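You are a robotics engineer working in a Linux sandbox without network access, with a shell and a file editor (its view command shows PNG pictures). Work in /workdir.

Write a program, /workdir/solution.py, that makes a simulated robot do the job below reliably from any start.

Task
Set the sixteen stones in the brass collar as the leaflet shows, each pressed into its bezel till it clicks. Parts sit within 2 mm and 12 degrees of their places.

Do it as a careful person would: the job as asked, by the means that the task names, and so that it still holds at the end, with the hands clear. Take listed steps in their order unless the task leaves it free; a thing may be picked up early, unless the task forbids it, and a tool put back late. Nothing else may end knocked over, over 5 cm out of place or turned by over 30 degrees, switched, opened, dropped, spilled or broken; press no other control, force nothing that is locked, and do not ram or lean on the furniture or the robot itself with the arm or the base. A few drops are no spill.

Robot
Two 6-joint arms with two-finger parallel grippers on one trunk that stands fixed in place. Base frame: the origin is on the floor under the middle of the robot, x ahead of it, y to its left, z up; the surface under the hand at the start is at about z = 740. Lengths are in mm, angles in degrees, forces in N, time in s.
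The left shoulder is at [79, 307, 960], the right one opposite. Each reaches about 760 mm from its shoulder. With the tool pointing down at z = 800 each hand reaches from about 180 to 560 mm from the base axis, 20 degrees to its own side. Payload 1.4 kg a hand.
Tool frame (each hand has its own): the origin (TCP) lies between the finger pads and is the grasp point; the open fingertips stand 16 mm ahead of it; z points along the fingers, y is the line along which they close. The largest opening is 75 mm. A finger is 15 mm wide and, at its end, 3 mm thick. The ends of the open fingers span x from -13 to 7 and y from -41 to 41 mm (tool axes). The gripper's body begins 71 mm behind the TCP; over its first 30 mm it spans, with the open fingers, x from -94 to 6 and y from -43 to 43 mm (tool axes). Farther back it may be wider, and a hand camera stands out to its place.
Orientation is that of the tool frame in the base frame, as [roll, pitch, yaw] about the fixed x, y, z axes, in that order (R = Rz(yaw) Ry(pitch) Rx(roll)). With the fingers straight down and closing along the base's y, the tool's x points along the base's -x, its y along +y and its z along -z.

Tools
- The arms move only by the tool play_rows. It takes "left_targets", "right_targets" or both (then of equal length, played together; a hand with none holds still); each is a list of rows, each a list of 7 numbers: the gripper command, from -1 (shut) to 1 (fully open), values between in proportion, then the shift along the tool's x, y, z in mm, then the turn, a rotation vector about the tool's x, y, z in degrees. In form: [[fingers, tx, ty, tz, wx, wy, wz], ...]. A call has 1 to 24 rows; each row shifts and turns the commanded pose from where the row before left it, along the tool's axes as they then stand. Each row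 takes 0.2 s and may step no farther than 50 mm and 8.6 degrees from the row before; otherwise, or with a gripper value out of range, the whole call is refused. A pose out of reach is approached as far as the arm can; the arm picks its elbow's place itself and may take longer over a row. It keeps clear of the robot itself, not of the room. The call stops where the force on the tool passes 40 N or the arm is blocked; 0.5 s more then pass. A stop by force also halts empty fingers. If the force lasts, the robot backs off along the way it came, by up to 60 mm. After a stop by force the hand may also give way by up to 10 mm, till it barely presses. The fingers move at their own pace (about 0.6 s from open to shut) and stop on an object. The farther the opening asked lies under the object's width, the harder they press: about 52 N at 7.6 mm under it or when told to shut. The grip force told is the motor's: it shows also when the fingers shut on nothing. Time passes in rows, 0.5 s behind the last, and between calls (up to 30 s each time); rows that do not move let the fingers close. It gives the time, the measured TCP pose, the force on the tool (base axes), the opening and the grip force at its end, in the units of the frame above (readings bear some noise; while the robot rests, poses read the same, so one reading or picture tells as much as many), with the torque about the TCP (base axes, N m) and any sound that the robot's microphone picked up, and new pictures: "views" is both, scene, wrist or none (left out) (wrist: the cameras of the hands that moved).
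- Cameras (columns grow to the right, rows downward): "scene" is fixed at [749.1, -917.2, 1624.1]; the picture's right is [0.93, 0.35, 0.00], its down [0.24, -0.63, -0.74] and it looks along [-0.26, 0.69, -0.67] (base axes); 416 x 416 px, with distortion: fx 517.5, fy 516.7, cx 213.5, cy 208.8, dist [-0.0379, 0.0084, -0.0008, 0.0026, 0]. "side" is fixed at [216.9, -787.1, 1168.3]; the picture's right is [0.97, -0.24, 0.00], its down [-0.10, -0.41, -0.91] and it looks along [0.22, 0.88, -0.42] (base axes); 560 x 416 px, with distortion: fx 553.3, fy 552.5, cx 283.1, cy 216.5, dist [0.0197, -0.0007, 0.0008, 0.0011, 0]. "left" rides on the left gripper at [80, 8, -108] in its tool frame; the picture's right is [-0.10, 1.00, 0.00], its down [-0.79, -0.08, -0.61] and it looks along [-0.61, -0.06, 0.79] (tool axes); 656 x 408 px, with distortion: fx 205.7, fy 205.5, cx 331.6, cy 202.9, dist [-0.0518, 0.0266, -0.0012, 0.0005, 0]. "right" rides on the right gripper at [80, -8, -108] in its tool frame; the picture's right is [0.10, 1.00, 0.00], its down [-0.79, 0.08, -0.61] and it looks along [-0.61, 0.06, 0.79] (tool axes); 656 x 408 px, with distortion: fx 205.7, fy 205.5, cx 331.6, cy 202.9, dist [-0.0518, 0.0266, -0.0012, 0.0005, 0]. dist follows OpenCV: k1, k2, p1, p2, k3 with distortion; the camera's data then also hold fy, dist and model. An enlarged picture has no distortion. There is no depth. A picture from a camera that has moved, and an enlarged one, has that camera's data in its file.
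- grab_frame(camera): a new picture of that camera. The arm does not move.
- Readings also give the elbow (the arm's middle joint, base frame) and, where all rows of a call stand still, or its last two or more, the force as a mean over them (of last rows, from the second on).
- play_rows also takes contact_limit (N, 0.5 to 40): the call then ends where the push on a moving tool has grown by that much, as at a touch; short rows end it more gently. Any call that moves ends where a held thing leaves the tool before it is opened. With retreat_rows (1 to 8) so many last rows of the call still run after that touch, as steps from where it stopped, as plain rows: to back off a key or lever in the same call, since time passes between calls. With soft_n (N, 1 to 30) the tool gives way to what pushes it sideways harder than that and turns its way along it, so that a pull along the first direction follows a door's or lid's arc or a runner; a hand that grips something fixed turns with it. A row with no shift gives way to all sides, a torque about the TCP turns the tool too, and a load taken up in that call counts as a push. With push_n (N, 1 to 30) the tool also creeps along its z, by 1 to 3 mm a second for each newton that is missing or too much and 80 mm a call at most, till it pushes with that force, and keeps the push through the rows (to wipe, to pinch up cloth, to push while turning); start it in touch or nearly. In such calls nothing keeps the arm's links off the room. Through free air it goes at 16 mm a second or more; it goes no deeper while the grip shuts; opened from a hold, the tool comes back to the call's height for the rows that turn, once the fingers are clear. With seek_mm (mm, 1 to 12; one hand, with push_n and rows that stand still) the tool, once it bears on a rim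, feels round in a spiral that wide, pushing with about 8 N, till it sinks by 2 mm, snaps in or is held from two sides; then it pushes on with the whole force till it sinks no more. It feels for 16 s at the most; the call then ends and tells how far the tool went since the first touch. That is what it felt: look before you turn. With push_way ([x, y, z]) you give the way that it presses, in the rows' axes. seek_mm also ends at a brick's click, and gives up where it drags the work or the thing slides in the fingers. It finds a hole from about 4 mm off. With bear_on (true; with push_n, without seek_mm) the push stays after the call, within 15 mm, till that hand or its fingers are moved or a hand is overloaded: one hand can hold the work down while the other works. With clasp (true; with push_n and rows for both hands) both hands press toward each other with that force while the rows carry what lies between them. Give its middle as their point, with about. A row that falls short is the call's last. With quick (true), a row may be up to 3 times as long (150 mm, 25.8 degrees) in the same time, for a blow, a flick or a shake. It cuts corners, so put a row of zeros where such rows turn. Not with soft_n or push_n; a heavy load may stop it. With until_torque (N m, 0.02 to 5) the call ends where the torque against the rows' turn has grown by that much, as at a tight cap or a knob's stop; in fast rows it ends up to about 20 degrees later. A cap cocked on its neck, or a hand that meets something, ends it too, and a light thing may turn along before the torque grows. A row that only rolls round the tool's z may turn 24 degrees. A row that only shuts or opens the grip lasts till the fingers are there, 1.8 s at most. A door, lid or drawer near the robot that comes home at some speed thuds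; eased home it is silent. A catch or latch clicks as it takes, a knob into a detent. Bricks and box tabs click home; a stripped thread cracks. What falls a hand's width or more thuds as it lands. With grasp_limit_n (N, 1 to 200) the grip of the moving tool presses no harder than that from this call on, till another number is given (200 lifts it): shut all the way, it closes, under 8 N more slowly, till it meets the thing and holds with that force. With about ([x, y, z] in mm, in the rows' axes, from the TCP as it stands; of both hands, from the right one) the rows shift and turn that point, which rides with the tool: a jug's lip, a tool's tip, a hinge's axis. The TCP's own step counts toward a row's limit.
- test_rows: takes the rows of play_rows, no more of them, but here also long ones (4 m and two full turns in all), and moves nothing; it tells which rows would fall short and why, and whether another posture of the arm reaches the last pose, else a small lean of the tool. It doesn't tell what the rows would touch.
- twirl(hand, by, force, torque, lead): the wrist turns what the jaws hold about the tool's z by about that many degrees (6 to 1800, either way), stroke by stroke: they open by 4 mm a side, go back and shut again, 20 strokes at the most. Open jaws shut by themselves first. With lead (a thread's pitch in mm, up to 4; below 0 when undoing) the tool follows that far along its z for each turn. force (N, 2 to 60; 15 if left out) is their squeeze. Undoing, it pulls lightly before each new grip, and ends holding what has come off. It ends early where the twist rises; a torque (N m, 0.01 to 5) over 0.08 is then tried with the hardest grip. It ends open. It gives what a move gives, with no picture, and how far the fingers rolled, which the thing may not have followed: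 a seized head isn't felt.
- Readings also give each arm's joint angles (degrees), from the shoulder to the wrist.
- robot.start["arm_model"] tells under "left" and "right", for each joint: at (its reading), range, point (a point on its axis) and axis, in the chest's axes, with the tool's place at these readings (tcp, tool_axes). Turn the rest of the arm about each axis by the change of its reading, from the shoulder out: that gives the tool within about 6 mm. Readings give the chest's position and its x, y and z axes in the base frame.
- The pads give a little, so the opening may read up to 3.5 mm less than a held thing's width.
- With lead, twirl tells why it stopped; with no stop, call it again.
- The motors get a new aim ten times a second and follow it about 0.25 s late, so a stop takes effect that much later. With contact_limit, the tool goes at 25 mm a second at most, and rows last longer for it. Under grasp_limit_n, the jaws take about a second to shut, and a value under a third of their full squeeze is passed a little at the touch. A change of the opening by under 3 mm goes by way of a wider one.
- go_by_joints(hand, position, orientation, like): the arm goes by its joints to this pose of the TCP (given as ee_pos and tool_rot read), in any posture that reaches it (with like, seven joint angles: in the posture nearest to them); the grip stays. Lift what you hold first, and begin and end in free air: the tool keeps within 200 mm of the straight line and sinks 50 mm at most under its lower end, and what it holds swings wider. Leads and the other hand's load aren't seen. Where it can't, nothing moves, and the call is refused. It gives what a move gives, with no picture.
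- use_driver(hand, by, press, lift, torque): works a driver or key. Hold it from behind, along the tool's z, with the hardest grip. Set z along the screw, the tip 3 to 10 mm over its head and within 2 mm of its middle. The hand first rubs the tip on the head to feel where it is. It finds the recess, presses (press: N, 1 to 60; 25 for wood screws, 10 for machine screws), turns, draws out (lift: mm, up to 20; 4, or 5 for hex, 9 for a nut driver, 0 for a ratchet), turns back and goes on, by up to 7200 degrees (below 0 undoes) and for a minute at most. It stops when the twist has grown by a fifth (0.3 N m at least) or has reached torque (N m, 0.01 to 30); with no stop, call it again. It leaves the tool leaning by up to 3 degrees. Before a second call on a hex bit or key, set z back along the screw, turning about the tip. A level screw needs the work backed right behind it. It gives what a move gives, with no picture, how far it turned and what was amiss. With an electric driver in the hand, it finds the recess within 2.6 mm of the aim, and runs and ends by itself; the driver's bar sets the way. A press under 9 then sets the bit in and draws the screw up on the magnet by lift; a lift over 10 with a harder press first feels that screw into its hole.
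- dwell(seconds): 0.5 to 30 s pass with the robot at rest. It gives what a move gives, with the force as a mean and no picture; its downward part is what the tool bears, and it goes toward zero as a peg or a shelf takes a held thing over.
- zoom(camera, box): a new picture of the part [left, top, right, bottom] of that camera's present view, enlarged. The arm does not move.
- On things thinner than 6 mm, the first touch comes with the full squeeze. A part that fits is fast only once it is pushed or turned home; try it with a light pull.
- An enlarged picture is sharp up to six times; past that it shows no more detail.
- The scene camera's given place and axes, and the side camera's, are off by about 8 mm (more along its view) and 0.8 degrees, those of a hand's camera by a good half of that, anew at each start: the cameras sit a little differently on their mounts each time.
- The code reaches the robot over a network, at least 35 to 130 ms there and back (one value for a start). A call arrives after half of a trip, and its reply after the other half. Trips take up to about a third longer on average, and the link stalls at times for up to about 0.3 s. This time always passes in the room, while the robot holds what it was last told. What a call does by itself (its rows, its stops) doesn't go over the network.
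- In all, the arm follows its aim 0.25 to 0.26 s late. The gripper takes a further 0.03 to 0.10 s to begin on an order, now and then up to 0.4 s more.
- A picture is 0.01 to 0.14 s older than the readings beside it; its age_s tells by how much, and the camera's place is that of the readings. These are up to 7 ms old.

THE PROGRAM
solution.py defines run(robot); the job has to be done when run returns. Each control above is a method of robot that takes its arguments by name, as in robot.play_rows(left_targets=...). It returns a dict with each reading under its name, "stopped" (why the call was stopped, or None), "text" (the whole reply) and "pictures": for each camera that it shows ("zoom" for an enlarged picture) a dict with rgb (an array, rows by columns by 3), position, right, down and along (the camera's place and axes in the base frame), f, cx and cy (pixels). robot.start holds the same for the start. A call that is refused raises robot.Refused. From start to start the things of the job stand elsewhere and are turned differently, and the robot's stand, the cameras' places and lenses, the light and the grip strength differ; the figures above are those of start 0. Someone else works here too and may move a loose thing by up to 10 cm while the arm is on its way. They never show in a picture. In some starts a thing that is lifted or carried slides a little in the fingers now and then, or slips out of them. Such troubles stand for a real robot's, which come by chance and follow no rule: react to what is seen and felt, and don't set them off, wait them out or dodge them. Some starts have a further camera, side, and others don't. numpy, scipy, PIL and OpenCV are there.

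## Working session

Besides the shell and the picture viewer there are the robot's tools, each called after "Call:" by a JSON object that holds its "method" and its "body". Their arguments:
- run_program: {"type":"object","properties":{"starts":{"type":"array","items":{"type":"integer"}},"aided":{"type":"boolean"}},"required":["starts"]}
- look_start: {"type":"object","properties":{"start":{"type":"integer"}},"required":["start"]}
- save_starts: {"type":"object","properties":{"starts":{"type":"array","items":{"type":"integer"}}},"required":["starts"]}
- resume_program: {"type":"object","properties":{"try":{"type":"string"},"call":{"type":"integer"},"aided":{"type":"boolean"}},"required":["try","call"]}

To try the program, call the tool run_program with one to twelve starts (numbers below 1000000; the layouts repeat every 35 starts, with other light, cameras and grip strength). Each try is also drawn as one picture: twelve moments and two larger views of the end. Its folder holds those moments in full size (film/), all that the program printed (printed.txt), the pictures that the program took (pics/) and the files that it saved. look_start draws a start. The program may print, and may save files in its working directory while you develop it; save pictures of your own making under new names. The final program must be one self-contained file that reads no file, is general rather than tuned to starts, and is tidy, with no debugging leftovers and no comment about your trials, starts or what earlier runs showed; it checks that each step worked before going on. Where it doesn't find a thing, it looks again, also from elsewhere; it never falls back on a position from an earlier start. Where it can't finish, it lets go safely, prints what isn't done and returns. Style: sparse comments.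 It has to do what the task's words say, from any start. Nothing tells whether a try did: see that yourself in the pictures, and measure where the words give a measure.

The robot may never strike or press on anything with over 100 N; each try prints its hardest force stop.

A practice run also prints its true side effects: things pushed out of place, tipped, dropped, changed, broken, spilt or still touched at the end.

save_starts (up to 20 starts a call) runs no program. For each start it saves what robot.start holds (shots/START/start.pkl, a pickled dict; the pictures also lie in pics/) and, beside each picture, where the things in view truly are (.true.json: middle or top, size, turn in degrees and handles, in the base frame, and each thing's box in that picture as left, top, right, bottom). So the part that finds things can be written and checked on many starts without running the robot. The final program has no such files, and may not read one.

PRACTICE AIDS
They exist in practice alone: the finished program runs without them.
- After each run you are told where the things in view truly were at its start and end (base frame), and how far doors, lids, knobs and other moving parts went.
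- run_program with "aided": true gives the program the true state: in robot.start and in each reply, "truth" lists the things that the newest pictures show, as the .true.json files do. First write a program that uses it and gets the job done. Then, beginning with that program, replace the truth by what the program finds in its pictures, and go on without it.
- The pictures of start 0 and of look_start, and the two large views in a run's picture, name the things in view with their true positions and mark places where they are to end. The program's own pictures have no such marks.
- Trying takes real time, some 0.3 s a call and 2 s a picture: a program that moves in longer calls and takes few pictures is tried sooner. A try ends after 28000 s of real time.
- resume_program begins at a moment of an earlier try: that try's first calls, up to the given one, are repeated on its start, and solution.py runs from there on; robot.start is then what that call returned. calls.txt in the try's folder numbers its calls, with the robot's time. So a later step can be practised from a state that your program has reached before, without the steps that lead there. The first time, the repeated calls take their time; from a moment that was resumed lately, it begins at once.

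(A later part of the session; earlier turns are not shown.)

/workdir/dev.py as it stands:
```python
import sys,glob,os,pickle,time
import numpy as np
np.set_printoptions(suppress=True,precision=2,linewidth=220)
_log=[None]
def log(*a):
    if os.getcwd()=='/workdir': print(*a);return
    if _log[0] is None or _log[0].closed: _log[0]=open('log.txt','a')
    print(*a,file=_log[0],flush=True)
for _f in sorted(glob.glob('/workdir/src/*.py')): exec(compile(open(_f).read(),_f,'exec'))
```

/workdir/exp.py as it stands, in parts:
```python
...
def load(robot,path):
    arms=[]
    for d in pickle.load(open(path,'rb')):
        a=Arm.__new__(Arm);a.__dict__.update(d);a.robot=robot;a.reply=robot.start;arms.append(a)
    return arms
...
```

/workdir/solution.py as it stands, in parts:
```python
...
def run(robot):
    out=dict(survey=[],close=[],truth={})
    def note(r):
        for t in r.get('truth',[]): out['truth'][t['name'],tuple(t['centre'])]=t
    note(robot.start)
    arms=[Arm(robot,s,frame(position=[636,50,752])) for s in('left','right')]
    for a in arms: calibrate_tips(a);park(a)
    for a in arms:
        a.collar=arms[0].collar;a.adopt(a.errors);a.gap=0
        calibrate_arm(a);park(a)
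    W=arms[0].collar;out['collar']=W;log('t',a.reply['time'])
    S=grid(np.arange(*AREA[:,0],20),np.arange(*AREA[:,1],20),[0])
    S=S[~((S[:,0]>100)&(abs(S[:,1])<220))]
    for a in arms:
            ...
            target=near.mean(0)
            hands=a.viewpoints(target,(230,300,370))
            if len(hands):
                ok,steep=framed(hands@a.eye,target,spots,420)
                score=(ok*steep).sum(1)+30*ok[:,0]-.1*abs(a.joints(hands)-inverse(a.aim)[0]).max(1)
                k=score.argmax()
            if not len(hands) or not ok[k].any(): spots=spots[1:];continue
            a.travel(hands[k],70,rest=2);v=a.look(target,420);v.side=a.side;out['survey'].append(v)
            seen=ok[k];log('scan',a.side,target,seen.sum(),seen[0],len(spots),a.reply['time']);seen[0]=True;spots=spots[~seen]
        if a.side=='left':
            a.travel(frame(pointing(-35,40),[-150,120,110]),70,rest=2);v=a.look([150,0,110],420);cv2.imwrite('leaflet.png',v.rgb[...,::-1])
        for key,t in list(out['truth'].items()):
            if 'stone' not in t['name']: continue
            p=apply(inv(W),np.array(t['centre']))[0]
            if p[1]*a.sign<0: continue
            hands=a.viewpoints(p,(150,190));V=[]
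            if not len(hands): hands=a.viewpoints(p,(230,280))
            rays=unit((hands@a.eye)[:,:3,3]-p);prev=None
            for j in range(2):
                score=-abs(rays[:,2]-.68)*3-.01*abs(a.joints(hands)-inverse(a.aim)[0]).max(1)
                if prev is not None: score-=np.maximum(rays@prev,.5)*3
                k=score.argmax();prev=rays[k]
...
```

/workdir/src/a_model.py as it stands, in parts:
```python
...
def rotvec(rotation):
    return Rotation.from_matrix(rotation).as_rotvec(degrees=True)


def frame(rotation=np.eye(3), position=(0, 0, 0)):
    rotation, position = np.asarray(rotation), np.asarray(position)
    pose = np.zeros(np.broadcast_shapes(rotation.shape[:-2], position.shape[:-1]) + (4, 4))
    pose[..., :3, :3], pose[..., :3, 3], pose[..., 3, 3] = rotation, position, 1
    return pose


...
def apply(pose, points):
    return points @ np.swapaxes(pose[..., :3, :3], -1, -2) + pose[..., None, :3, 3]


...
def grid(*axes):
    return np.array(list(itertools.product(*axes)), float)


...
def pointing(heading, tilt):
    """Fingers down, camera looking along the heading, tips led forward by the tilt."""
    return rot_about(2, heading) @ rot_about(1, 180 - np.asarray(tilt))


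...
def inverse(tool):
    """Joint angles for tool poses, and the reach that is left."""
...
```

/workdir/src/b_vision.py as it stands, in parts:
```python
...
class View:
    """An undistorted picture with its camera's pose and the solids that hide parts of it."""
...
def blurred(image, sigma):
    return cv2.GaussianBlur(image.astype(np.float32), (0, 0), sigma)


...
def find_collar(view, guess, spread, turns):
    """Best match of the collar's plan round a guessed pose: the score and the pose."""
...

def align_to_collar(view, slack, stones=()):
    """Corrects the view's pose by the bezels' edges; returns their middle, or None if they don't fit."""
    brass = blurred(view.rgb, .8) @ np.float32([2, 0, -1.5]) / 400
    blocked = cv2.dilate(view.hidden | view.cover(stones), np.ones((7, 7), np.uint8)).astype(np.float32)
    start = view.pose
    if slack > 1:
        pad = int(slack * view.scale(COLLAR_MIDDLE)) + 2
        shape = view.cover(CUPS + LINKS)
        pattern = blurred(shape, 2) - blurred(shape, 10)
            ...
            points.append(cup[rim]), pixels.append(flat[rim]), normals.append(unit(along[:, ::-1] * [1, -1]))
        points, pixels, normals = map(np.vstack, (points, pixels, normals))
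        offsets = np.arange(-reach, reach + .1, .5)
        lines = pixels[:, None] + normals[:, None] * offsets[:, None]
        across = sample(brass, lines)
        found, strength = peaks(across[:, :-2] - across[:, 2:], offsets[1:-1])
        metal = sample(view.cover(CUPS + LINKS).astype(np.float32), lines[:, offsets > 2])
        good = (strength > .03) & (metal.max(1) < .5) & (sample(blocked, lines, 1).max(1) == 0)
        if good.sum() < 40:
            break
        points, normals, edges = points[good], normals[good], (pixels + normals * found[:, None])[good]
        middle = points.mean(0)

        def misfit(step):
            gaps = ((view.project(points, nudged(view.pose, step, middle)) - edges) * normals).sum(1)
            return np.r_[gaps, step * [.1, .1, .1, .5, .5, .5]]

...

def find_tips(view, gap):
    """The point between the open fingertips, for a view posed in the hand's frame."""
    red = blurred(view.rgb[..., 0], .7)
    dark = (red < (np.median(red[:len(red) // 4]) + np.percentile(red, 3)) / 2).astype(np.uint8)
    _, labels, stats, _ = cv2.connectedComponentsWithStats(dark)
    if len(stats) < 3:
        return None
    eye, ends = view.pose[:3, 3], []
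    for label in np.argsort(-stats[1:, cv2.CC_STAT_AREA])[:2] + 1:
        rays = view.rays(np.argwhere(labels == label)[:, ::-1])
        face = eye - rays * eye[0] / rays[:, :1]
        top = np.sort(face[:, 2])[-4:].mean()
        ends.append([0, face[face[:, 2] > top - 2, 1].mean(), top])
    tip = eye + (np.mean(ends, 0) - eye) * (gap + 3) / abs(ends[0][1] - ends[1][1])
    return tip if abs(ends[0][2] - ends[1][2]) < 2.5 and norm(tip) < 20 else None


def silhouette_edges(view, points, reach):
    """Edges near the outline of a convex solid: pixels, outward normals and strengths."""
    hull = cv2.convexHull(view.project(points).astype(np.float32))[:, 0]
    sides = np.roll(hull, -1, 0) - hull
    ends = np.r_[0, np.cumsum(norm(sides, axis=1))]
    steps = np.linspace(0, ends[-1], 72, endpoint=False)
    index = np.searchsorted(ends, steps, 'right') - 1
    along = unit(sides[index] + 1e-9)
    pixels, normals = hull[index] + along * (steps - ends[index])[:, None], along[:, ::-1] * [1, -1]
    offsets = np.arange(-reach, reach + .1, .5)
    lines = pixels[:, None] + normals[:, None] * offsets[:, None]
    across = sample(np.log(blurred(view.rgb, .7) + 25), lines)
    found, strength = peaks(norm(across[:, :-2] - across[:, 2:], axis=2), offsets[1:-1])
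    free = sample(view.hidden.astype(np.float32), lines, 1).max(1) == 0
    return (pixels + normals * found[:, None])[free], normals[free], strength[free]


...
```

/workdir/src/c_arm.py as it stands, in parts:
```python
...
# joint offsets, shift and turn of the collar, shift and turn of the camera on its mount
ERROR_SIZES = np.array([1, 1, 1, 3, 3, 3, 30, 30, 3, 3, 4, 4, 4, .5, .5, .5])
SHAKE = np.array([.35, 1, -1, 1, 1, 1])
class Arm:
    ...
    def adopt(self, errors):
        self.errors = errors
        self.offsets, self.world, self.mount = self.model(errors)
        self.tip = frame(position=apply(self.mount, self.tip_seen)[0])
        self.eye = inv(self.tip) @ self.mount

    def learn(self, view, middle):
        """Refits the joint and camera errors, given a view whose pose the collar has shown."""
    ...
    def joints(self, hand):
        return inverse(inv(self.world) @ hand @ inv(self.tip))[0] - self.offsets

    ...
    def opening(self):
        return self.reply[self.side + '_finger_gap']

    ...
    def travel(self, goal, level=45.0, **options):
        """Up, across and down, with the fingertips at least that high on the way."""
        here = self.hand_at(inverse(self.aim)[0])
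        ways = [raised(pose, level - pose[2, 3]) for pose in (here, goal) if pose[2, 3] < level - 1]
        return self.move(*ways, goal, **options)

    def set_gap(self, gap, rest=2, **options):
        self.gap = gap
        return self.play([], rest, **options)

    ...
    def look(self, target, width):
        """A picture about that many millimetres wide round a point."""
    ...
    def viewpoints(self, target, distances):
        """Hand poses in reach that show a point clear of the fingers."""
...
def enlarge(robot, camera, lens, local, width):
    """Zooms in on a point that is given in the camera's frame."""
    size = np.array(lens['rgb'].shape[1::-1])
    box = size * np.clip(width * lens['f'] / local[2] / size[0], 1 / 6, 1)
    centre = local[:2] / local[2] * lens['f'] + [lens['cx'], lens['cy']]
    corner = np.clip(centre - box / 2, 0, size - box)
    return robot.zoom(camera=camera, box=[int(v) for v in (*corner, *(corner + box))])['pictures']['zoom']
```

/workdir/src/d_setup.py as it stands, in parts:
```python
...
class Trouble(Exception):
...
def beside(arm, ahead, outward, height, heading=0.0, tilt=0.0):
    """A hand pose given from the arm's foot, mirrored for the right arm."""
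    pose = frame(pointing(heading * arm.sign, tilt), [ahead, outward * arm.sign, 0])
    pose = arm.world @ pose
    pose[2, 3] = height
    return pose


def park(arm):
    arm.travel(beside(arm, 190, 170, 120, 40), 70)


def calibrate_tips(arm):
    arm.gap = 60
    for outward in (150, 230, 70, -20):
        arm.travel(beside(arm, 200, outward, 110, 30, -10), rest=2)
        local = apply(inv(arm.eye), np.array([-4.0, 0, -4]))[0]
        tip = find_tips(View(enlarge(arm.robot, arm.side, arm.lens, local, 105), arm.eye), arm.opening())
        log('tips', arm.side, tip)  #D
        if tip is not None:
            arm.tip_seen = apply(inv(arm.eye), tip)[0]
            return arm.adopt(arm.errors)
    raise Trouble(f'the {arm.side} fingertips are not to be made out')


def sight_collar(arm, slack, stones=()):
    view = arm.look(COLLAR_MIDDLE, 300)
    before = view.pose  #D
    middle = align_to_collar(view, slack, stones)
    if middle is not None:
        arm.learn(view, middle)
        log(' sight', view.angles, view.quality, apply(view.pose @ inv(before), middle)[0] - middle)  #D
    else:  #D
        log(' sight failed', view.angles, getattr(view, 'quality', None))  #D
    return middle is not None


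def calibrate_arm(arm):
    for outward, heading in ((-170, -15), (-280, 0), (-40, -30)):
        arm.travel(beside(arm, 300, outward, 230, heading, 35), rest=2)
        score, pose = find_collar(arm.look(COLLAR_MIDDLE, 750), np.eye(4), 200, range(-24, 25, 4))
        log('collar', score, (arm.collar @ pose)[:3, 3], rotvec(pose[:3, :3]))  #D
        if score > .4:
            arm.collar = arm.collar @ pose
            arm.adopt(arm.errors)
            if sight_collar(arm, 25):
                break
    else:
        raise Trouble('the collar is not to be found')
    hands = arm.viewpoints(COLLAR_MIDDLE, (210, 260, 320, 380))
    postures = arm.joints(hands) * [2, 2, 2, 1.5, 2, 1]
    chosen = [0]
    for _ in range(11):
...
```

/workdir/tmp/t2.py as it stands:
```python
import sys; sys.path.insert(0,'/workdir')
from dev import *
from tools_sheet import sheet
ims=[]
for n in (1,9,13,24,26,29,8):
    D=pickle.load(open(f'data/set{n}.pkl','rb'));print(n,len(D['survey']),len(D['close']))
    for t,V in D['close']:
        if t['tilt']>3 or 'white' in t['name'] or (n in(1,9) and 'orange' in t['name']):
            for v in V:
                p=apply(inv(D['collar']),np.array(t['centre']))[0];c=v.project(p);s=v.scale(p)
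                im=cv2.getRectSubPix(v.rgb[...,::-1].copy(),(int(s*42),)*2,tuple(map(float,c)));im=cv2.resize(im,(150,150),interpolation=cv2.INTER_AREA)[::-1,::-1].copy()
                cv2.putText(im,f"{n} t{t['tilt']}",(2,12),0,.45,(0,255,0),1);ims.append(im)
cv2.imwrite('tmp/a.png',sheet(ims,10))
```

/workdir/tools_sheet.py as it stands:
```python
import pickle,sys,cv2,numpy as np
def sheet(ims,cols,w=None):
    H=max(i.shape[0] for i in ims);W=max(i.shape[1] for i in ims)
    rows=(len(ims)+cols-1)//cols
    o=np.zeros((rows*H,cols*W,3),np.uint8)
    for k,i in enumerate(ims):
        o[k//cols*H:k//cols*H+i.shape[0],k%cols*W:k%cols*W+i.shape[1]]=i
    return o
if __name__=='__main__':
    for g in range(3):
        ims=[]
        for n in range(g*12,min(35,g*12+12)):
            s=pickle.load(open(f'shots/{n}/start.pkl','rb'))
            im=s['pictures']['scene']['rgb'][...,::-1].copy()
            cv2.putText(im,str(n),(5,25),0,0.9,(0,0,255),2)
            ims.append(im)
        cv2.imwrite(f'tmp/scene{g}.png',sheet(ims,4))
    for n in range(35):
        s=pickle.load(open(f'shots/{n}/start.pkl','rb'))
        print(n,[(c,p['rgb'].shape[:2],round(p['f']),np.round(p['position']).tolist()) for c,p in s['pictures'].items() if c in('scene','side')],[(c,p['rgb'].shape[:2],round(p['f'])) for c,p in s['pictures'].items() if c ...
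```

View /workdir/tmp/a.png

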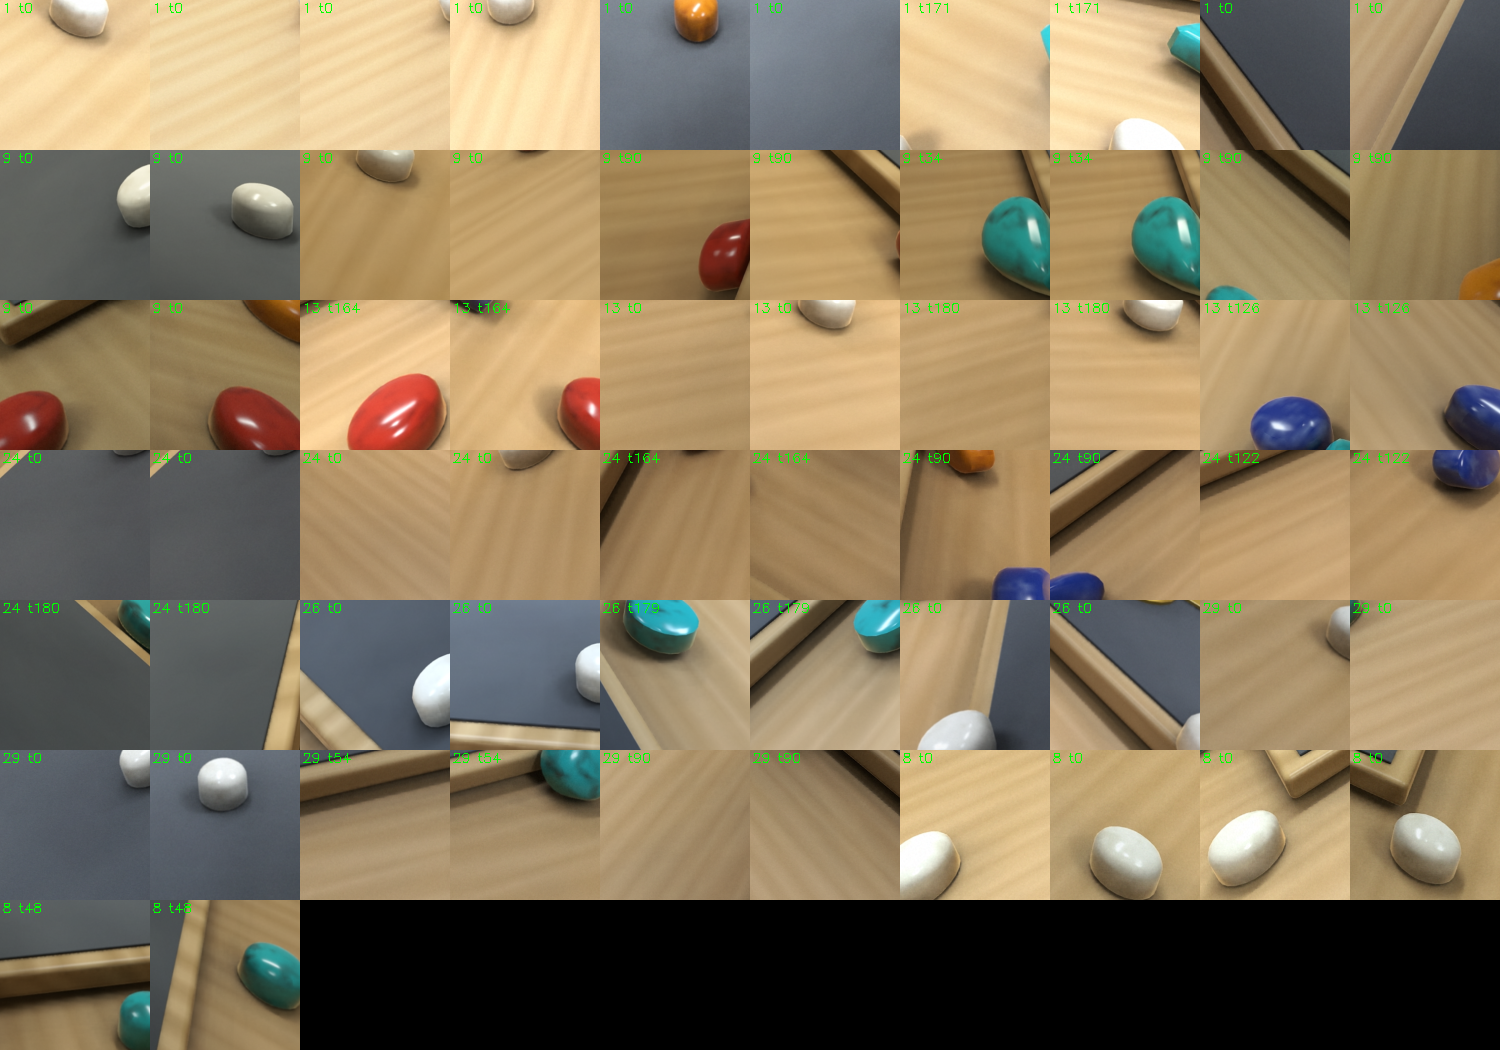

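```bash
cd /workdir && python3 - <<'E'
s=open('src/b_vision.py').read()
a=s.index('def find_tips');b=s.index('def silhouette_edges')
s=s[:a]+'''def finger_ends(view):
    """The fingertips' outer edges on the plane of their near faces, for a view posed in the hand's frame."""
    red = blurred(view.rgb[..., 0], .7)
    dark = red < (np.median(red[:len(red) // 3]) + np.percentile(red, 2)) / 2
    _, labels = cv2.connectedComponents(dark.astype(np.uint8))
    widths = np.bincount(labels[-1])[1:]
    if (widths > 20).sum() != 2:
        return None
    eye, faces = view.pose[:3, 3], []
    for label in np.flatnonzero(widths > 20) + 1:
        rays = view.rays(np.argwhere(labels == label)[:, ::-1])
        faces.append(eye - rays * eye[0] / rays[:, :1])
    ends = []
    for face, outer in zip(sorted(faces, key=lambda face: face[:, 1].mean()), (6, 94)):
        top = np.sort(face[:, 2])[-4:].mean()
        ends.append([0, np.percentile(face[face[:, 2] > top - 2.5, 1], outer), top])
    return np.array(ends)


'''+s[b:]
s=s.replace("def align_to_collar(view, slack, stones=()):","def align_to_collar(view, slack, stones=(), least=40):").replace("if good.sum() < 40:","if good.sum() < least:")
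open('src/b_vision.py','w').write(s)
s=open('src/c_arm.py').read()
s=s.replace("3, 3, 4, 4, 4, .5","3, 3, 6, 6, 6, .5")
open('src/c_arm.py','w').write(s)
s=open('src/d_setup.py').read()
a=s.index('def calibrate_tips')
s=s[:a]+'''def calibrate_tips(arm):
    """Finds the fingertips in the camera's frame; two openings give their distance."""
    eye, local = arm.eye[:3, 3], apply(inv(arm.eye), np.array([-4.0, 0, -4]))[0]
    for aside in (100, 30, 170, -40, 230):
        arm.travel(frame(pointing(0, -10), [-290, aside * arm.sign, 100]), 70)
        ends, gaps = [], []
        for gap in (68, 10):
            arm.set_gap(gap, 5)
            ends.append(finger_ends(View(enlarge(arm.robot, arm.side, arm.lens, local, 115), arm.eye)))
            gaps.append(arm.opening())
        if any(end is None for end in ends):
            log('tips none')  #D
            continue
        (wide, narrow), middles = np.diff(ends, axis=1)[:, 0], np.mean(ends, 1)
        scale = (gaps[0] - gaps[1]) / (wide[1] - narrow[1])
        log('tips', arm.side, middles.ravel(), scale, wide, narrow * scale - [0, gaps[1], 0])  #D
        if abs(scale - 1) < .2 and norm(middles[0] - middles[1]) < 1 and abs(wide[2]) < 3.5:
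            arm.tip_seen = apply(inv(arm.eye), eye + (middles.mean(0) - eye) * scale)[0]
            return arm.adopt(arm.errors)
    raise Trouble(f'the {arm.side} fingertips are not to be made out')


def sight_collar(arm, slack):
    view = arm.look(COLLAR_MIDDLE, 300)
    before = view.pose  #D
    middle = align_to_collar(view, slack, least=150)
    if middle is not None:
        arm.learn(view, middle)
        log(' sight', view.angles, view.quality, apply(view.pose @ inv(before), middle)[0] - middle) if 0 else 0  #D
    else:  #D
        log(' sight failed', view.angles, getattr(view, 'quality', None))  #D
    return middle is not None


def locate_collar(arm, guess, spread):
    for ahead, outward, heading in ((300, -170, -15), (380, -280, 0), (380, -40, -30), (300, -330, 20)):
        arm.collar = guess
        arm.adopt(arm.errors)
        arm.travel(beside(arm, ahead, outward, 230, heading, 35), rest=2)
        score, pose = find_collar(arm.look(COLLAR_MIDDLE, 350 + 2 * spread), np.eye(4), spread, range(-24, 25, 4))
        log('collar', score, (arm.collar @ pose)[:3, 3], rotvec(pose[:3, :3]))  #D
        arm.collar = guess @ pose
        arm.adopt(arm.errors)
        if score > .4 and sight_collar(arm, 25):
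            return
    raise Trouble('the collar is not to be found')


def calibrate_joints(arm):
    """Looks at the collar from postures that differ as much as can be."""
    hands = arm.viewpoints(COLLAR_MIDDLE, (210, 260, 320, 380))
    postures = arm.joints(hands) * [2, 2, 2, 1.5, 2, 1]
    chosen = [0]
    for _ in range(11):
        chosen.append(norm(postures[:, None] - postures[chosen[1:] or chosen], axis=2).min(1).argmax())
    chosen = chosen[1:]
    while chosen:
        now = inverse(arm.aim)[0]
        nearest = min(chosen, key=lambda i: np.abs(arm.joints(hands[i]) - now).max())
        chosen.remove(nearest)
        arm.travel(hands[nearest], 70, rest=2)
        sight_collar(arm, 30 if len(arm.sightings) < 5 else 12)
    log('errors', arm.errors, 'rms', np.sqrt((arm.residual ** 2).mean(0)), 'tip', arm.tip[:3, 3] - TIP, 't', arm.reply['time'])  #D
    if len(arm.sightings) < 6:
        raise Trouble(f'the {arm.side} hand sees too little of the collar')


def calibrated_arms(robot):
    guess, spread = frame(position=[630, 0, 752]), 220
    arms = [Arm(robot, side, guess) for side in ('left', 'right')]
    park(arms[1])
    for arm in arms:
        locate_collar(arm, guess, spread)
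        calibrate_tips(arm)
        calibrate_joints(arm)
        park(arm)
        guess, spread = arm.foot @ inv(arm.world), 50
    return arms
'''
open('src/d_setup.py','w').write(s)
s=open('solution.py').read()
a=s.index("    arms=[Arm(");b=s.index("    S=grid(")
s=s[:a]+"""    arms=calibrated_arms(robot)
    for a in arms: a.gap=0
    W=arms[0].foot@inv(arms[0].world);out['collar']=W;log('t',a.reply['time'],W[:3,3],(a.foot@inv(a.world))[:3,3])
    pickle.dump([{k:v for k,v in a.__dict__.items() if k not in('robot','reply')} for a in arms],open('arms.pkl','wb'))
"""+s[b:]
a=s.index("        if a.side=='left'");b=s.index("        for key,t in")
s=s[:a]+s[b:]
s=s.replace("p=apply(inv(W),np.array(t['centre']))[0]","p=np.array(t['centre'])-[round((W[0,3]-586)/50)*50+586,W[1,3],752]")
s=s.replace("log('scan',a.side,target,seen.sum(),seen[0],len(spots),a.reply['time']);","")
open('solution.py','w').write(s)
E
python3 -c "
import pickle;print(pickle.load(open('data/collars.pkl','rb')))"
```

```text
{0: (588, 10, 0.0), 1: (590, 148, 0.0), 2: (586, 6, 1.5), 3: (588, 60, 0.0), 4: (688, 44, 0.0), 5: (586, -46, 0.0), 6: (590, 64, 0.0), 7: (584, 52, -1.5), 8: (586, 106, 0.0), 9: (686, -40, 0.0), 10: (586, 56, 0.0), 11: (586, 54, 0.0), 12: (588, 58, 0.0), 13: (586, 6, 0.0), 14: (584, 56, 0.0), 15: (586, 60, 1.5), 16: (636, -44, 0.0), 17: (586, 158, 0.0), 18: (588, 62, 0.0), 19: (588, 60, 0.0), 20: (634, -44, 0.0), 21: (636, 6, 0.0), 22: (584, 154, 1.5), 23: (584, 52, 0.0), 24: (636, -42, -1.5), 25: (636, 4, 1.5), 26: (588, 56, -1.5), 27: (588, 48, 0.0), 28: (590, 100, 0.0), 29: (586, 56, 0.0), 30: (636, 154, 0.0), 31: (588, -40, 0.0), 32: (588, 50, 0.0), 33: (588, 48, 0.0), 34: (586, 154, 1.5)}
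```

Call:
{"method": "run_program", "body": {"starts": [1,4,9,13,24,26,29,8], "aided": true}}

```text
start 1: the program crashed; ended at 40 s after 29 calls; force stops 0; side effects: none; picture: runs/020_start1/film.png
truly, at the start (base frame, mm): small round red stone middle [465.0, 492.0, 746.0], turned 71.0 degrees; square blue stone middle [402.0, 67.0, 746.0], turned 8.0 degrees; small round white stone middle [353.0, 435.0, 746.0], turned 25.0 degrees; large round red stone middle [532.0, -60.0, 758.0], turned 6.0 degrees; small round white stone middle [506.0, 508.0, 746.0], turned 58.0 degrees; square blue stone middle [308.0, 35.0, 746.0], turned 28.0 degrees; small round red stone middle [628.0, 351.0, 758.0], turned 34.0 degrees; small round teal stone middle [626.0, 408.0, 758.0], turned 110.0 degrees; oval orange stone middle [574.0, 354.0, 758.0], turned 41.0 degrees; large round teal stone middle [513.0, -124.0, 758.0], turned 14.0 degrees; oval blue stone middle [605.0, -29.0, 758.0], turned -88.0 degrees; teardrop teal stone middle [392.0, 409.0, 746.0], turned -177.0 degrees; oval blue stone middle [411.0, -174.0, 746.0], turned -84.0 degrees; large round teal stone middle [365.0, 367.0, 746.0], turned 168.0 degrees; oval orange stone middle [441.0, -60.0, 758.0], turned 57.0 degrees; small round teal stone middle [713.0, -153.0, 746.0], turned -22.0 degrees
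truly, at the end (base frame, mm): small round red stone middle [465.0, 492.0, 746.0], turned 71.0 degrees; square blue stone middle [402.0, 67.0, 746.0], turned 8.0 degrees; small round white stone middle [353.0, 435.0, 746.0], turned 25.0 degrees; large round red stone middle [532.0, -60.0, 758.0], turned 6.0 degrees; small round white stone middle [506.0, 508.0, 746.0], turned 58.0 degrees; square blue stone middle [308.0, 35.0, 746.0], turned 28.0 degrees; small round red stone middle [628.0, 351.0, 758.0], turned 34.0 degrees; small round teal stone middle [626.0, 408.0, 758.0], turned 110.0 degrees; oval orange stone middle [574.0, 354.0, 758.0], turned 41.0 degrees; large round teal stone middle [513.0, -124.0, 758.0], turned 14.0 degrees; oval blue stone middle [605.0, -29.0, 758.0], turned -88.0 degrees; teardrop teal stone middle [392.0, 409.0, 746.0], turned -177.0 degrees; oval blue stone middle [411.0, -174.0, 746.0], turned -84.0 degrees; large round teal stone middle [365.0, 367.0, 746.0], turned 168.0 degrees; oval orange stone middle [441.0, -60.0, 758.0], turned 57.0 degrees; small round teal stone middle [713.0, -153.0, 746.0], turned -22.0 degrees
Traceback (most recent call last):
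  File "solution.py", line 15, in run
    arms=calibrated_arms(robot)
  File "/workdir/src/d_setup.py", line 94, in calibrated_arms
    calibrate_tips(arm)
    ~~~~~~~~~~~~~~^^^^^
  File "/workdir/src/d_setup.py", line 40, in calibrate_tips
    raise Trouble(f'the {arm.side} fingertips are not to be made out')
dev.Trouble: the left fingertips are not to be made out

start 4: the program crashed; ended at 41 s after 29 calls; force stops 0; side effects: none; picture: runs/020_start4/film.png
truly, at the start (base frame, mm): small round red stone middle [429.0, 55.0, 746.0], turned 104.0 degrees; square blue stone middle [508.0, -277.0, 746.0], turned -112.0 degrees; small round white stone middle [615.0, 343.0, 758.0], turned -72.0 degrees; large round red stone middle [431.0, -168.0, 746.0], turned 179.0 degrees; small round white stone middle [713.0, 365.0, 746.0], turned 90.0 degrees; square blue stone middle [505.0, -237.0, 747.0], turned 13.0 degrees; small round red stone middle [507.0, 92.0, 746.0], turned 137.0 degrees; small round teal stone middle [732.0, 220.0, 758.0], turned -143.0 degrees; oval orange stone middle [537.0, 196.0, 758.0], turned -177.0 degrees; large round teal stone middle [527.0, -136.0, 758.0], turned 55.0 degrees; oval blue stone middle [572.0, -213.0, 758.0], turned 178.0 degrees; teardrop teal stone middle [408.0, 122.0, 746.0], turned 95.0 degrees; oval blue stone middle [362.0, -36.0, 746.0], turned 16.0 degrees; large round teal stone middle [536.0, 364.0, 746.0], turned -152.0 degrees; oval orange stone middle [505.0, 142.0, 746.0], turned -172.0 degrees; small round teal stone middle [625.0, -315.0, 746.0], turned 20.0 degrees
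truly, at the end (base frame, mm): small round red stone middle [429.0, 55.0, 746.0], turned 104.0 degrees; square blue stone middle [508.0, -277.0, 746.0], turned -112.0 degrees; small round white stone middle [615.0, 343.0, 758.0], turned -72.0 degrees; large round red stone middle [431.0, -168.0, 746.0], turned 179.0 degrees; small round white stone middle [713.0, 365.0, 746.0], turned 90.0 degrees; square blue stone middle [505.0, -237.0, 747.0], turned 13.0 degrees; small round red stone middle [507.0, 92.0, 746.0], turned 137.0 degrees; small round teal stone middle [732.0, 220.0, 758.0], turned -143.0 degrees; oval orange stone middle [537.0, 196.0, 758.0], turned -177.0 degrees; large round teal stone middle [527.0, -136.0, 758.0], turned 55.0 degrees; oval blue stone middle [572.0, -213.0, 758.0], turned 178.0 degrees; teardrop teal stone middle [408.0, 122.0, 746.0], turned 95.0 degrees; oval blue stone middle [362.0, -36.0, 746.0], turned 16.0 degrees; large round teal stone middle [536.0, 364.0, 746.0], turned -152.0 degrees; oval orange stone middle [505.0, 142.0, 746.0], turned -172.0 degrees; small round teal stone middle [625.0, -315.0, 746.0], turned 20.0 degrees
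Traceback (most recent call last):
  File "solution.py", line 15, in run
    arms=calibrated_arms(robot)
  File "/workdir/src/d_setup.py", line 94, in calibrated_arms
    calibrate_tips(arm)
    ~~~~~~~~~~~~~~^^^^^
  File "/workdir/src/d_setup.py", line 40, in calibrate_tips
    raise Trouble(f'the {arm.side} fingertips are not to be made out')
dev.Trouble: the left fingertips are not to be made out

start 9: the program crashed; ended at 38 s after 29 calls; force stops 0; side effects: none; picture: runs/020_start9/film.png
truly, at the start (base frame, mm): small round red stone middle [455.0, -12.0, 746.0], turned 83.0 degrees; square blue stone middle [573.0, -209.0, 758.0], turned -117.0 degrees; small round white stone middle [589.0, 138.0, 758.0], turned -113.0 degrees; large round red stone middle [510.0, -371.0, 746.0], turned 123.0 degrees; small round white stone middle [423.0, -34.0, 746.0], turned -103.0 degrees; square blue stone middle [714.0, -229.0, 758.0], turned 107.0 degrees; small round red stone middle [545.0, 252.0, 747.0], turned -180.0 degrees; small round teal stone middle [462.0, -139.0, 746.0], turned 6.0 degrees; oval orange stone middle [512.0, -156.0, 747.0], turned 101.0 degrees; large round teal stone middle [432.0, -206.0, 746.0], turned -51.0 degrees; oval blue stone middle [629.0, -255.0, 758.0], turned 39.0 degrees; teardrop teal stone middle [700.0, 254.0, 749.0], turned 105.0 degrees; oval blue stone middle [755.0, -192.0, 758.0], turned -129.0 degrees; large round teal stone middle [761.0, 105.0, 758.0], turned -62.0 degrees; oval orange stone middle [558.0, -395.0, 746.0], turned 125.0 degrees; small round teal stone middle [563.0, -333.0, 758.0], turned 180.0 degrees
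truly, at the end (base frame, mm): small round red stone middle [455.0, -12.0, 746.0], turned 83.0 degrees; square blue stone middle [573.0, -209.0, 758.0], turned -117.0 degrees; small round white stone middle [589.0, 138.0, 758.0], turned -113.0 degrees; large round red stone middle [510.0, -371.0, 746.0], turned 123.0 degrees; small round white stone middle [423.0, -34.0, 746.0], turned -103.0 degrees; square blue stone middle [714.0, -229.0, 758.0], turned 107.0 degrees; small round red stone middle [545.0, 252.0, 747.0], turned -180.0 degrees; small round teal stone middle [462.0, -139.0, 746.0], turned 6.0 degrees; oval orange stone middle [512.0, -156.0, 747.0], turned 101.0 degrees; large round teal stone middle [432.0, -206.0, 746.0], turned -51.0 degrees; oval blue stone middle [629.0, -255.0, 758.0], turned 39.0 degrees; teardrop teal stone middle [700.0, 254.0, 749.0], turned 105.0 degrees; oval blue stone middle [755.0, -192.0, 758.0], turned -129.0 degrees; large round teal stone middle [761.0, 105.0, 758.0], turned -62.0 degrees; oval orange stone middle [558.0, -395.0, 746.0], turned 125.0 degrees; small round teal stone middle [563.0, -333.0, 758.0], turned 180.0 degrees
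Traceback (most recent call last):
  File "solution.py", line 15, in run
    arms=calibrated_arms(robot)
  File "/workdir/src/d_setup.py", line 94, in calibrated_arms
    calibrate_tips(arm)
    ~~~~~~~~~~~~~~^^^^^
  File "/workdir/src/d_setup.py", line 40, in calibrate_tips
    raise Trouble(f'the {arm.side} fingertips are not to be made out')
dev.Trouble: the left fingertips are not to be made out

start 13: the program crashed; ended at 40 s after 29 calls; force stops 0; side effects: none; picture: runs/020_start13/film.png
truly, at the start (base frame, mm): small round red stone middle [401.0, 115.0, 746.0], turned 93.0 degrees; square blue stone middle [396.0, 55.0, 746.0], turned 90.0 degrees; small round white stone middle [500.0, 362.0, 746.0], turned 178.0 degrees; large round red stone middle [351.0, 82.0, 746.0], turned -48.0 degrees; small round white stone middle [588.0, 313.0, 746.0], turned 13.0 degrees; square blue stone middle [642.0, -193.0, 758.0], turned -104.0 degrees; small round red stone middle [292.0, 212.0, 746.0], turned 26.0 degrees; small round teal stone middle [388.0, 294.0, 746.0], turned 99.0 degrees; oval orange stone middle [592.0, 165.0, 758.0], turned -113.0 degrees; large round teal stone middle [421.0, -61.0, 758.0], turned -135.0 degrees; oval blue stone middle [373.0, -255.0, 746.0], turned 57.0 degrees; teardrop teal stone middle [634.0, 277.0, 758.0], turned 133.0 degrees; oval blue stone middle [582.0, -242.0, 758.0], turned -68.0 degrees; large round teal stone middle [430.0, 274.0, 758.0], turned 77.0 degrees; oval orange stone middle [599.0, -178.0, 758.0], turned 7.0 degrees; small round teal stone middle [389.0, -272.0, 747.0], turned -98.0 degrees
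truly, at the end (base frame, mm): small round red stone middle [401.0, 115.0, 746.0], turned 93.0 degrees; square blue stone middle [396.0, 55.0, 746.0], turned 90.0 degrees; small round white stone middle [500.0, 362.0, 746.0], turned 178.0 degrees; large round red stone middle [351.0, 82.0, 746.0], turned -48.0 degrees; small round white stone middle [588.0, 313.0, 746.0], turned 13.0 degrees; square blue stone middle [642.0, -193.0, 758.0], turned -104.0 degrees; small round red stone middle [292.0, 212.0, 746.0], turned 26.0 degrees; small round teal stone middle [388.0, 294.0, 746.0], turned 99.0 degrees; oval orange stone middle [592.0, 165.0, 758.0], turned -113.0 degrees; large round teal stone middle [421.0, -61.0, 758.0], turned -135.0 degrees; oval blue stone middle [373.0, -255.0, 746.0], turned 57.0 degrees; teardrop teal stone middle [634.0, 277.0, 758.0], turned 133.0 degrees; oval blue stone middle [582.0, -242.0, 758.0], turned -68.0 degrees; large round teal stone middle [430.0, 274.0, 758.0], turned 77.0 degrees; oval orange stone middle [599.0, -178.0, 758.0], turned 7.0 degrees; small round teal stone middle [389.0, -272.0, 747.0], turned -98.0 degrees
Traceback (most recent call last):
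  File "solution.py", line 15, in run
    arms=calibrated_arms(robot)
  File "/workdir/src/d_setup.py", line 94, in calibrated_arms
    calibrate_tips(arm)
    ~~~~~~~~~~~~~~^^^^^
  File "/workdir/src/d_setup.py", line 40, in calibrate_tips
    raise Trouble(f'the {arm.side} fingertips are not to be made out')
dev.Trouble: the left fingertips are not to be made out

start 24: the program crashed; ended at 39 s after 29 calls; force stops 0; side effects: none; picture: runs/020_start24/film.png
truly, at the start (base frame, mm): small round red stone middle [368.0, -87.0, 746.0], turned 24.0 degrees; square blue stone middle [381.0, -129.0, 746.0], turned 58.0 degrees; small round white stone middle [689.0, 93.0, 758.0], turned -113.0 degrees; large round red stone middle [422.0, -368.0, 746.0], turned -94.0 degrees; small round white stone middle [361.0, 93.0, 746.0], turned -32.0 degrees; square blue stone middle [631.0, -318.0, 758.0], turned -159.0 degrees; small round red stone middle [451.0, -72.0, 746.0], turned 126.0 degrees; small round teal stone middle [652.0, 300.0, 746.0], turned 17.0 degrees; oval orange stone middle [457.0, 3.0, 747.0], turned 128.0 degrees; large round teal stone middle [554.0, -354.0, 746.0], turned 60.0 degrees; oval blue stone middle [313.0, -245.0, 746.0], turned 177.0 degrees; teardrop teal stone middle [299.0, 4.0, 746.0], turned -74.0 degrees; oval blue stone middle [442.0, 62.0, 747.0], turned -12.0 degrees; large round teal stone middle [637.0, 182.0, 758.0], turned -179.0 degrees; oval orange stone middle [665.0, -202.0, 758.0], turned 22.0 degrees; small round teal stone middle [670.0, -250.0, 758.0], turned 46.0 degrees
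truly, at the end (base frame, mm): small round red stone middle [368.0, -87.0, 746.0], turned 24.0 degrees; square blue stone middle [381.0, -129.0, 746.0], turned 58.0 degrees; small round white stone middle [689.0, 93.0, 758.0], turned -113.0 degrees; large round red stone middle [422.0, -368.0, 746.0], turned -94.0 degrees; small round white stone middle [361.0, 93.0, 746.0], turned -32.0 degrees; square blue stone middle [631.0, -318.0, 758.0], turned -159.0 degrees; small round red stone middle [451.0, -72.0, 746.0], turned 126.0 degrees; small round teal stone middle [652.0, 300.0, 746.0], turned 17.0 degrees; oval orange stone middle [457.0, 3.0, 747.0], turned 128.0 degrees; large round teal stone middle [554.0, -354.0, 746.0], turned 60.0 degrees; oval blue stone middle [313.0, -245.0, 746.0], turned 177.0 degrees; teardrop teal stone middle [299.0, 4.0, 746.0], turned -74.0 degrees; oval blue stone middle [442.0, 62.0, 747.0], turned -12.0 degrees; large round teal stone middle [637.0, 182.0, 758.0], turned -179.0 degrees; oval orange stone middle [665.0, -202.0, 758.0], turned 22.0 degrees; small round teal stone middle [670.0, -250.0, 758.0], turned 46.0 degrees
Traceback (most recent call last):
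  File "solution.py", line 15, in run
    arms=calibrated_arms(robot)
  File "/workdir/src/d_setup.py", line 94, in calibrated_arms
    calibrate_tips(arm)
    ~~~~~~~~~~~~~~^^^^^
  File "/workdir/src/d_setup.py", line 40, in calibrate_tips
    raise Trouble(f'the {arm.side} fingertips are not to be made out')
dev.Trouble: the left fingertips are not to be made out

start 26: the program crashed; ended at 40 s after 29 calls; force stops 0; side effects: none; picture: runs/020_start26/film.png
truly, at the start (base frame, mm): small round red stone middle [431.0, 244.0, 758.0], turned -47.0 degrees; square blue stone middle [596.0, -171.0, 758.0], turned -96.0 degrees; small round white stone middle [422.0, 7.0, 758.0], turned -45.0 degrees; large round red stone middle [404.0, -38.0, 746.0], turned -93.0 degrees; small round white stone middle [573.0, 323.0, 758.0], turned 93.0 degrees; square blue stone middle [536.0, -224.0, 758.0], turned -3.0 degrees; small round red stone middle [535.0, -120.0, 758.0], turned -2.0 degrees; small round teal stone middle [456.0, 390.0, 746.0], turned -171.0 degrees; oval orange stone middle [632.0, 363.0, 746.0], turned -124.0 degrees; large round teal stone middle [586.0, -214.0, 758.0], turned 159.0 degrees; oval blue stone middle [352.0, 4.0, 746.0], turned 140.0 degrees; teardrop teal stone middle [395.0, 103.0, 746.0], turned -9.0 degrees; oval blue stone middle [503.0, -181.0, 758.0], turned 28.0 degrees; large round teal stone middle [538.0, 365.0, 746.0], turned -67.0 degrees; oval orange stone middle [524.0, -295.0, 746.0], turned 36.0 degrees; small round teal stone middle [616.0, -124.0, 758.0], turned 22.0 degrees
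truly, at the end (base frame, mm): small round red stone middle [431.0, 244.0, 758.0], turned -47.0 degrees; square blue stone middle [596.0, -171.0, 758.0], turned -96.0 degrees; small round white stone middle [422.0, 7.0, 758.0], turned -45.0 degrees; large round red stone middle [404.0, -38.0, 746.0], turned -93.0 degrees; small round white stone middle [573.0, 323.0, 758.0], turned 93.0 degrees; square blue stone middle [536.0, -224.0, 758.0], turned -3.0 degrees; small round red stone middle [535.0, -120.0, 758.0], turned -2.0 degrees; small round teal stone middle [456.0, 390.0, 746.0], turned -171.0 degrees; oval orange stone middle [632.0, 363.0, 746.0], turned -124.0 degrees; large round teal stone middle [586.0, -214.0, 758.0], turned 159.0 degrees; oval blue stone middle [352.0, 4.0, 746.0], turned 140.0 degrees; teardrop teal stone middle [395.0, 103.0, 746.0], turned -9.0 degrees; oval blue stone middle [503.0, -181.0, 758.0], turned 28.0 degrees; large round teal stone middle [538.0, 365.0, 746.0], turned -67.0 degrees; oval orange stone middle [524.0, -295.0, 746.0], turned 36.0 degrees; small round teal stone middle [616.0, -124.0, 758.0], turned 22.0 degrees
Traceback (most recent call last):
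  File "solution.py", line 15, in run
    arms=calibrated_arms(robot)
  File "/workdir/src/d_setup.py", line 94, in calibrated_arms
    calibrate_tips(arm)
    ~~~~~~~~~~~~~~^^^^^
  File "/workdir/src/d_setup.py", line 40, in calibrate_tips
    raise Trouble(f'the {arm.side} fingertips are not to be made out')
dev.Trouble: the left fingertips are not to be made out

start 29: the program crashed; ended at 39 s after 29 calls; force stops 0; side effects: none; picture: runs/020_start29/film.png
truly, at the start (base frame, mm): small round red stone middle [423.0, 294.0, 758.0], turned -72.0 degrees; square blue stone middle [617.0, -212.0, 758.0], turned -107.0 degrees; small round white stone middle [370.0, 332.0, 746.0], turned 31.0 degrees; large round red stone middle [299.0, -125.0, 746.0], turned -51.0 degrees; small round white stone middle [593.0, 274.0, 758.0], turned 168.0 degrees; square blue stone middle [658.0, -122.0, 758.0], turned 116.0 degrees; small round red stone middle [403.0, 188.0, 746.0], turned -163.0 degrees; small round teal stone middle [418.0, 401.0, 746.0], turned 88.0 degrees; oval orange stone middle [621.0, 226.0, 758.0], turned -64.0 degrees; large round teal stone middle [406.0, 5.0, 750.0], turned -88.0 degrees; oval blue stone middle [540.0, -292.0, 746.0], turned -162.0 degrees; teardrop teal stone middle [413.0, 80.0, 753.0], turned -114.0 degrees; oval blue stone middle [571.0, -192.0, 758.0], turned -22.0 degrees; large round teal stone middle [354.0, 173.0, 746.0], turned 135.0 degrees; oval orange stone middle [402.0, -139.0, 746.0], turned 77.0 degrees; small round teal stone middle [616.0, -137.0, 758.0], turned 166.0 degrees
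truly, at the end (base frame, mm): small round red stone middle [423.0, 294.0, 758.0], turned -72.0 degrees; square blue stone middle [617.0, -212.0, 758.0], turned -107.0 degrees; small round white stone middle [370.0, 332.0, 746.0], turned 31.0 degrees; large round red stone middle [299.0, -125.0, 746.0], turned -51.0 degrees; small round white stone middle [593.0, 274.0, 758.0], turned 168.0 degrees; square blue stone middle [658.0, -122.0, 758.0], turned 116.0 degrees; small round red stone middle [403.0, 188.0, 746.0], turned -163.0 degrees; small round teal stone middle [418.0, 401.0, 746.0], turned 88.0 degrees; oval orange stone middle [621.0, 226.0, 758.0], turned -64.0 degrees; large round teal stone middle [406.0, 5.0, 750.0], turned -88.0 degrees; oval blue stone middle [540.0, -292.0, 746.0], turned -162.0 degrees; teardrop teal stone middle [413.0, 80.0, 753.0], turned -114.0 degrees; oval blue stone middle [571.0, -192.0, 758.0], turned -22.0 degrees; large round teal stone middle [354.0, 173.0, 746.0], turned 135.0 degrees; oval orange stone middle [402.0, -139.0, 746.0], turned 77.0 degrees; small round teal stone middle [616.0, -137.0, 758.0], turned 166.0 degrees
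Traceback (most recent call last):
  File "solution.py", line 15, in run
    arms=calibrated_arms(robot)
  File "/workdir/src/d_setup.py", line 94, in calibrated_arms
    calibrate_tips(arm)
    ~~~~~~~~~~~~~~^^^^^
  File "/workdir/src/d_setup.py", line 40, in calibrate_tips
    raise Trouble(f'the {arm.side} fingertips are not to be made out')
dev.Trouble: the left fingertips are not to be made out

start 8: the program crashed; ended at 42 s after 29 calls; force stops 0; side effects: none; picture: runs/020_start8/film.png
truly, at the start (base frame, mm): small round red stone middle [543.0, 444.0, 746.0], turned -131.0 degrees; square blue stone middle [385.0, 204.0, 746.0], turned -98.0 degrees; small round white stone middle [344.0, 362.0, 746.0], turned -164.0 degrees; large round red stone middle [461.0, -118.0, 758.0], turned -127.0 degrees; small round white stone middle [412.0, 407.0, 746.0], turned 139.0 degrees; square blue stone middle [298.0, -99.0, 746.0], turned -167.0 degrees; small round red stone middle [578.0, 246.0, 758.0], turned 56.0 degrees; small round teal stone middle [640.0, 363.0, 758.0], turned 121.0 degrees; oval orange stone middle [380.0, 252.0, 746.0], turned -176.0 degrees; large round teal stone middle [408.0, -169.0, 746.0], turned 100.0 degrees; oval blue stone middle [388.0, 10.0, 746.0], turned -143.0 degrees; teardrop teal stone middle [478.0, 414.0, 746.0], turned -2.0 degrees; oval blue stone middle [609.0, -234.0, 746.0], turned -99.0 degrees; large round teal stone middle [312.0, 143.0, 746.0], turned 68.0 degrees; oval orange stone middle [486.0, -193.0, 751.0], turned -11.0 degrees; small round teal stone middle [546.0, -203.0, 746.0], turned 13.0 degrees
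truly, at the end (base frame, mm): small round red stone middle [543.0, 444.0, 746.0], turned -131.0 degrees; square blue stone middle [385.0, 204.0, 746.0], turned -98.0 degrees; small round white stone middle [344.0, 362.0, 746.0], turned -164.0 degrees; large round red stone middle [461.0, -118.0, 758.0], turned -127.0 degrees; small round white stone middle [412.0, 407.0, 746.0], turned 139.0 degrees; square blue stone middle [298.0, -99.0, 746.0], turned -167.0 degrees; small round red stone middle [578.0, 246.0, 758.0], turned 56.0 degrees; small round teal stone middle [640.0, 363.0, 758.0], turned 121.0 degrees; oval orange stone middle [380.0, 252.0, 746.0], turned -176.0 degrees; large round teal stone middle [408.0, -169.0, 746.0], turned 100.0 degrees; oval blue stone middle [388.0, 10.0, 746.0], turned -143.0 degrees; teardrop teal stone middle [478.0, 414.0, 746.0], turned -2.0 degrees; oval blue stone middle [609.0, -234.0, 746.0], turned -99.0 degrees; large round teal stone middle [312.0, 143.0, 746.0], turned 68.0 degrees; oval orange stone middle [486.0, -193.0, 751.0], turned -11.0 degrees; small round teal stone middle [546.0, -203.0, 746.0], turned 13.0 degrees
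Traceback (most recent call last):
  File "solution.py", line 15, in run
    arms=calibrated_arms(robot)
  File "/workdir/src/d_setup.py", line 94, in calibrated_arms
    calibrate_tips(arm)
    ~~~~~~~~~~~~~~^^^^^
  File "/workdir/src/d_setup.py", line 40, in calibrate_tips
    raise Trouble(f'the {arm.side} fingertips are not to be made out')
dev.Trouble: the left fingertips are not to be made out
```

```bash
cd /workdir; cat runs/020_*/log.txt | sed -e 's/errors.*rms/rms/' | cut -c1-170; for n in 1 4 9 13 24 26 29 8; do mv runs/020_start$n/set.pkl data/set$n.pkl; cp runs/020_start$n/arms.pkl data/arms$n.pkl; done; sed -i "s/p=apply(inv(D\['collar'\]),np.array(t\['centre'\]))\[0\]/p=np.array(t['centre'])-[*C[n][:2],752]/; s/^ims=\[\]/ims=[];C=pickle.load(open('data\/collars.pkl','rb'))/; s/(1,9,13,24,26,29,8)/(1,4,9,13,24,26,29,8)/" tmp/t2.py; python3 tmp/t2.py | tr '\n' ';'
```

```text
collar 0.7582038640975952 [599. 125. 752.] [0. 0. 0.]
tips none
tips none
tips none
tips none
tips none
collar 0.6146165728569031 [614. -22. 752.] [0. 0. 0.]
tips none
tips none
tips none
tips none
tips none
collar 0.7610238194465637 [642.5 -83.5 752. ] [0. 0. 0.]
tips none
tips none
tips none
  stop left None ['left hand out of reach, approached as far as the arm can: row 7 (row 7: joint 4 at its end (1 is at the shoulder); short by 10.0 mm and 0.0 degrees)']
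tips none
tips none
collar 0.7747264504432678 [585.5  48.5 752. ] [0. 0. 4.]
tips none
tips none
tips none
tips none
tips none
collar 0.6839987635612488 [627.5  24.5 752. ] [0. 0. 0.]
tips none
tips none
tips none
tips none
tips none
collar 0.804108738899231 [707.  35. 752.] [0. 0. 0.]
tips none
tips none
tips none
  stop left None ['left hand out of reach, approached as far as the arm can: row 6 (row 6: joint 4 at its end (1 is at the shoulder); short by 24.0 mm and 0.0 degrees)']
tips none
tips none
collar 0.689053475856781 [564.5  99.5 752. ] [ 0.  0. -4.]
tips none
tips none
tips none
tips none
tips none
collar 0.8058884143829346 [699.5 -56.5 752. ] [0. 0. 4.]
tips none
  stop left None ['left hand out of reach, approached as far as the arm can: row 3 (row 3: joint 4 at its end (1 is at the shoulder); short by 13.0 mm and 0.0 degrees)']
tips none
tips none
  stop left None ['left hand out of reach, approached as far as the arm can: row 6 (row 6: joint 4 at its end (1 is at the shoulder); short by 11.0 mm and 0.0 degrees)']
tips none
tips none
1 14 16;mv: cannot stat 'runs/020_start1/set.pkl': No such file or directory
cp: cannot stat 'runs/020_start1/arms.pkl': No such file or directory
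mv: cannot stat 'runs/020_start4/set.pkl': No such file or directory
cp: cannot stat 'runs/020_start4/arms.pkl': No such file or directory
mv: cannot stat 'runs/020_start9/set.pkl': No such file or directory
cp: cannot stat 'runs/020_start9/arms.pkl': No such file or directory
mv: cannot stat 'runs/020_start13/set.pkl': No such file or directory
cp: cannot stat 'runs/020_start13/arms.pkl': No such file or directory
mv: cannot stat 'runs/020_start24/set.pkl': No such file or directory
cp: cannot stat 'runs/020_start24/arms.pkl': No such file or directory
mv: cannot stat 'runs/020_start26/set.pkl': No such file or directory
cp: cannot stat 'runs/020_start26/arms.pkl': No such file or directory
mv: cannot stat 'runs/020_start29/set.pkl': No such file or directory
cp: cannot stat 'runs/020_start29/arms.pkl': No such file or directory
mv: cannot stat 'runs/020_start8/set.pkl': No such file or directory
cp: cannot stat 'runs/020_start8/arms.pkl': No such file or directory
Traceback (most recent call last):
  File "/workdir/tmp/t2.py", line 6, in <module>
    D=pickle.load(open(f'data/set{n}.pkl','rb'));print(n,len(D['survey']),len(D['close']))
                  ~~~~^^^^^^^^^^^^^^^^^^^^^^^^^
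FileNotFoundError: [Errno 2] No such file or directory: 'data/set4.pkl'
```

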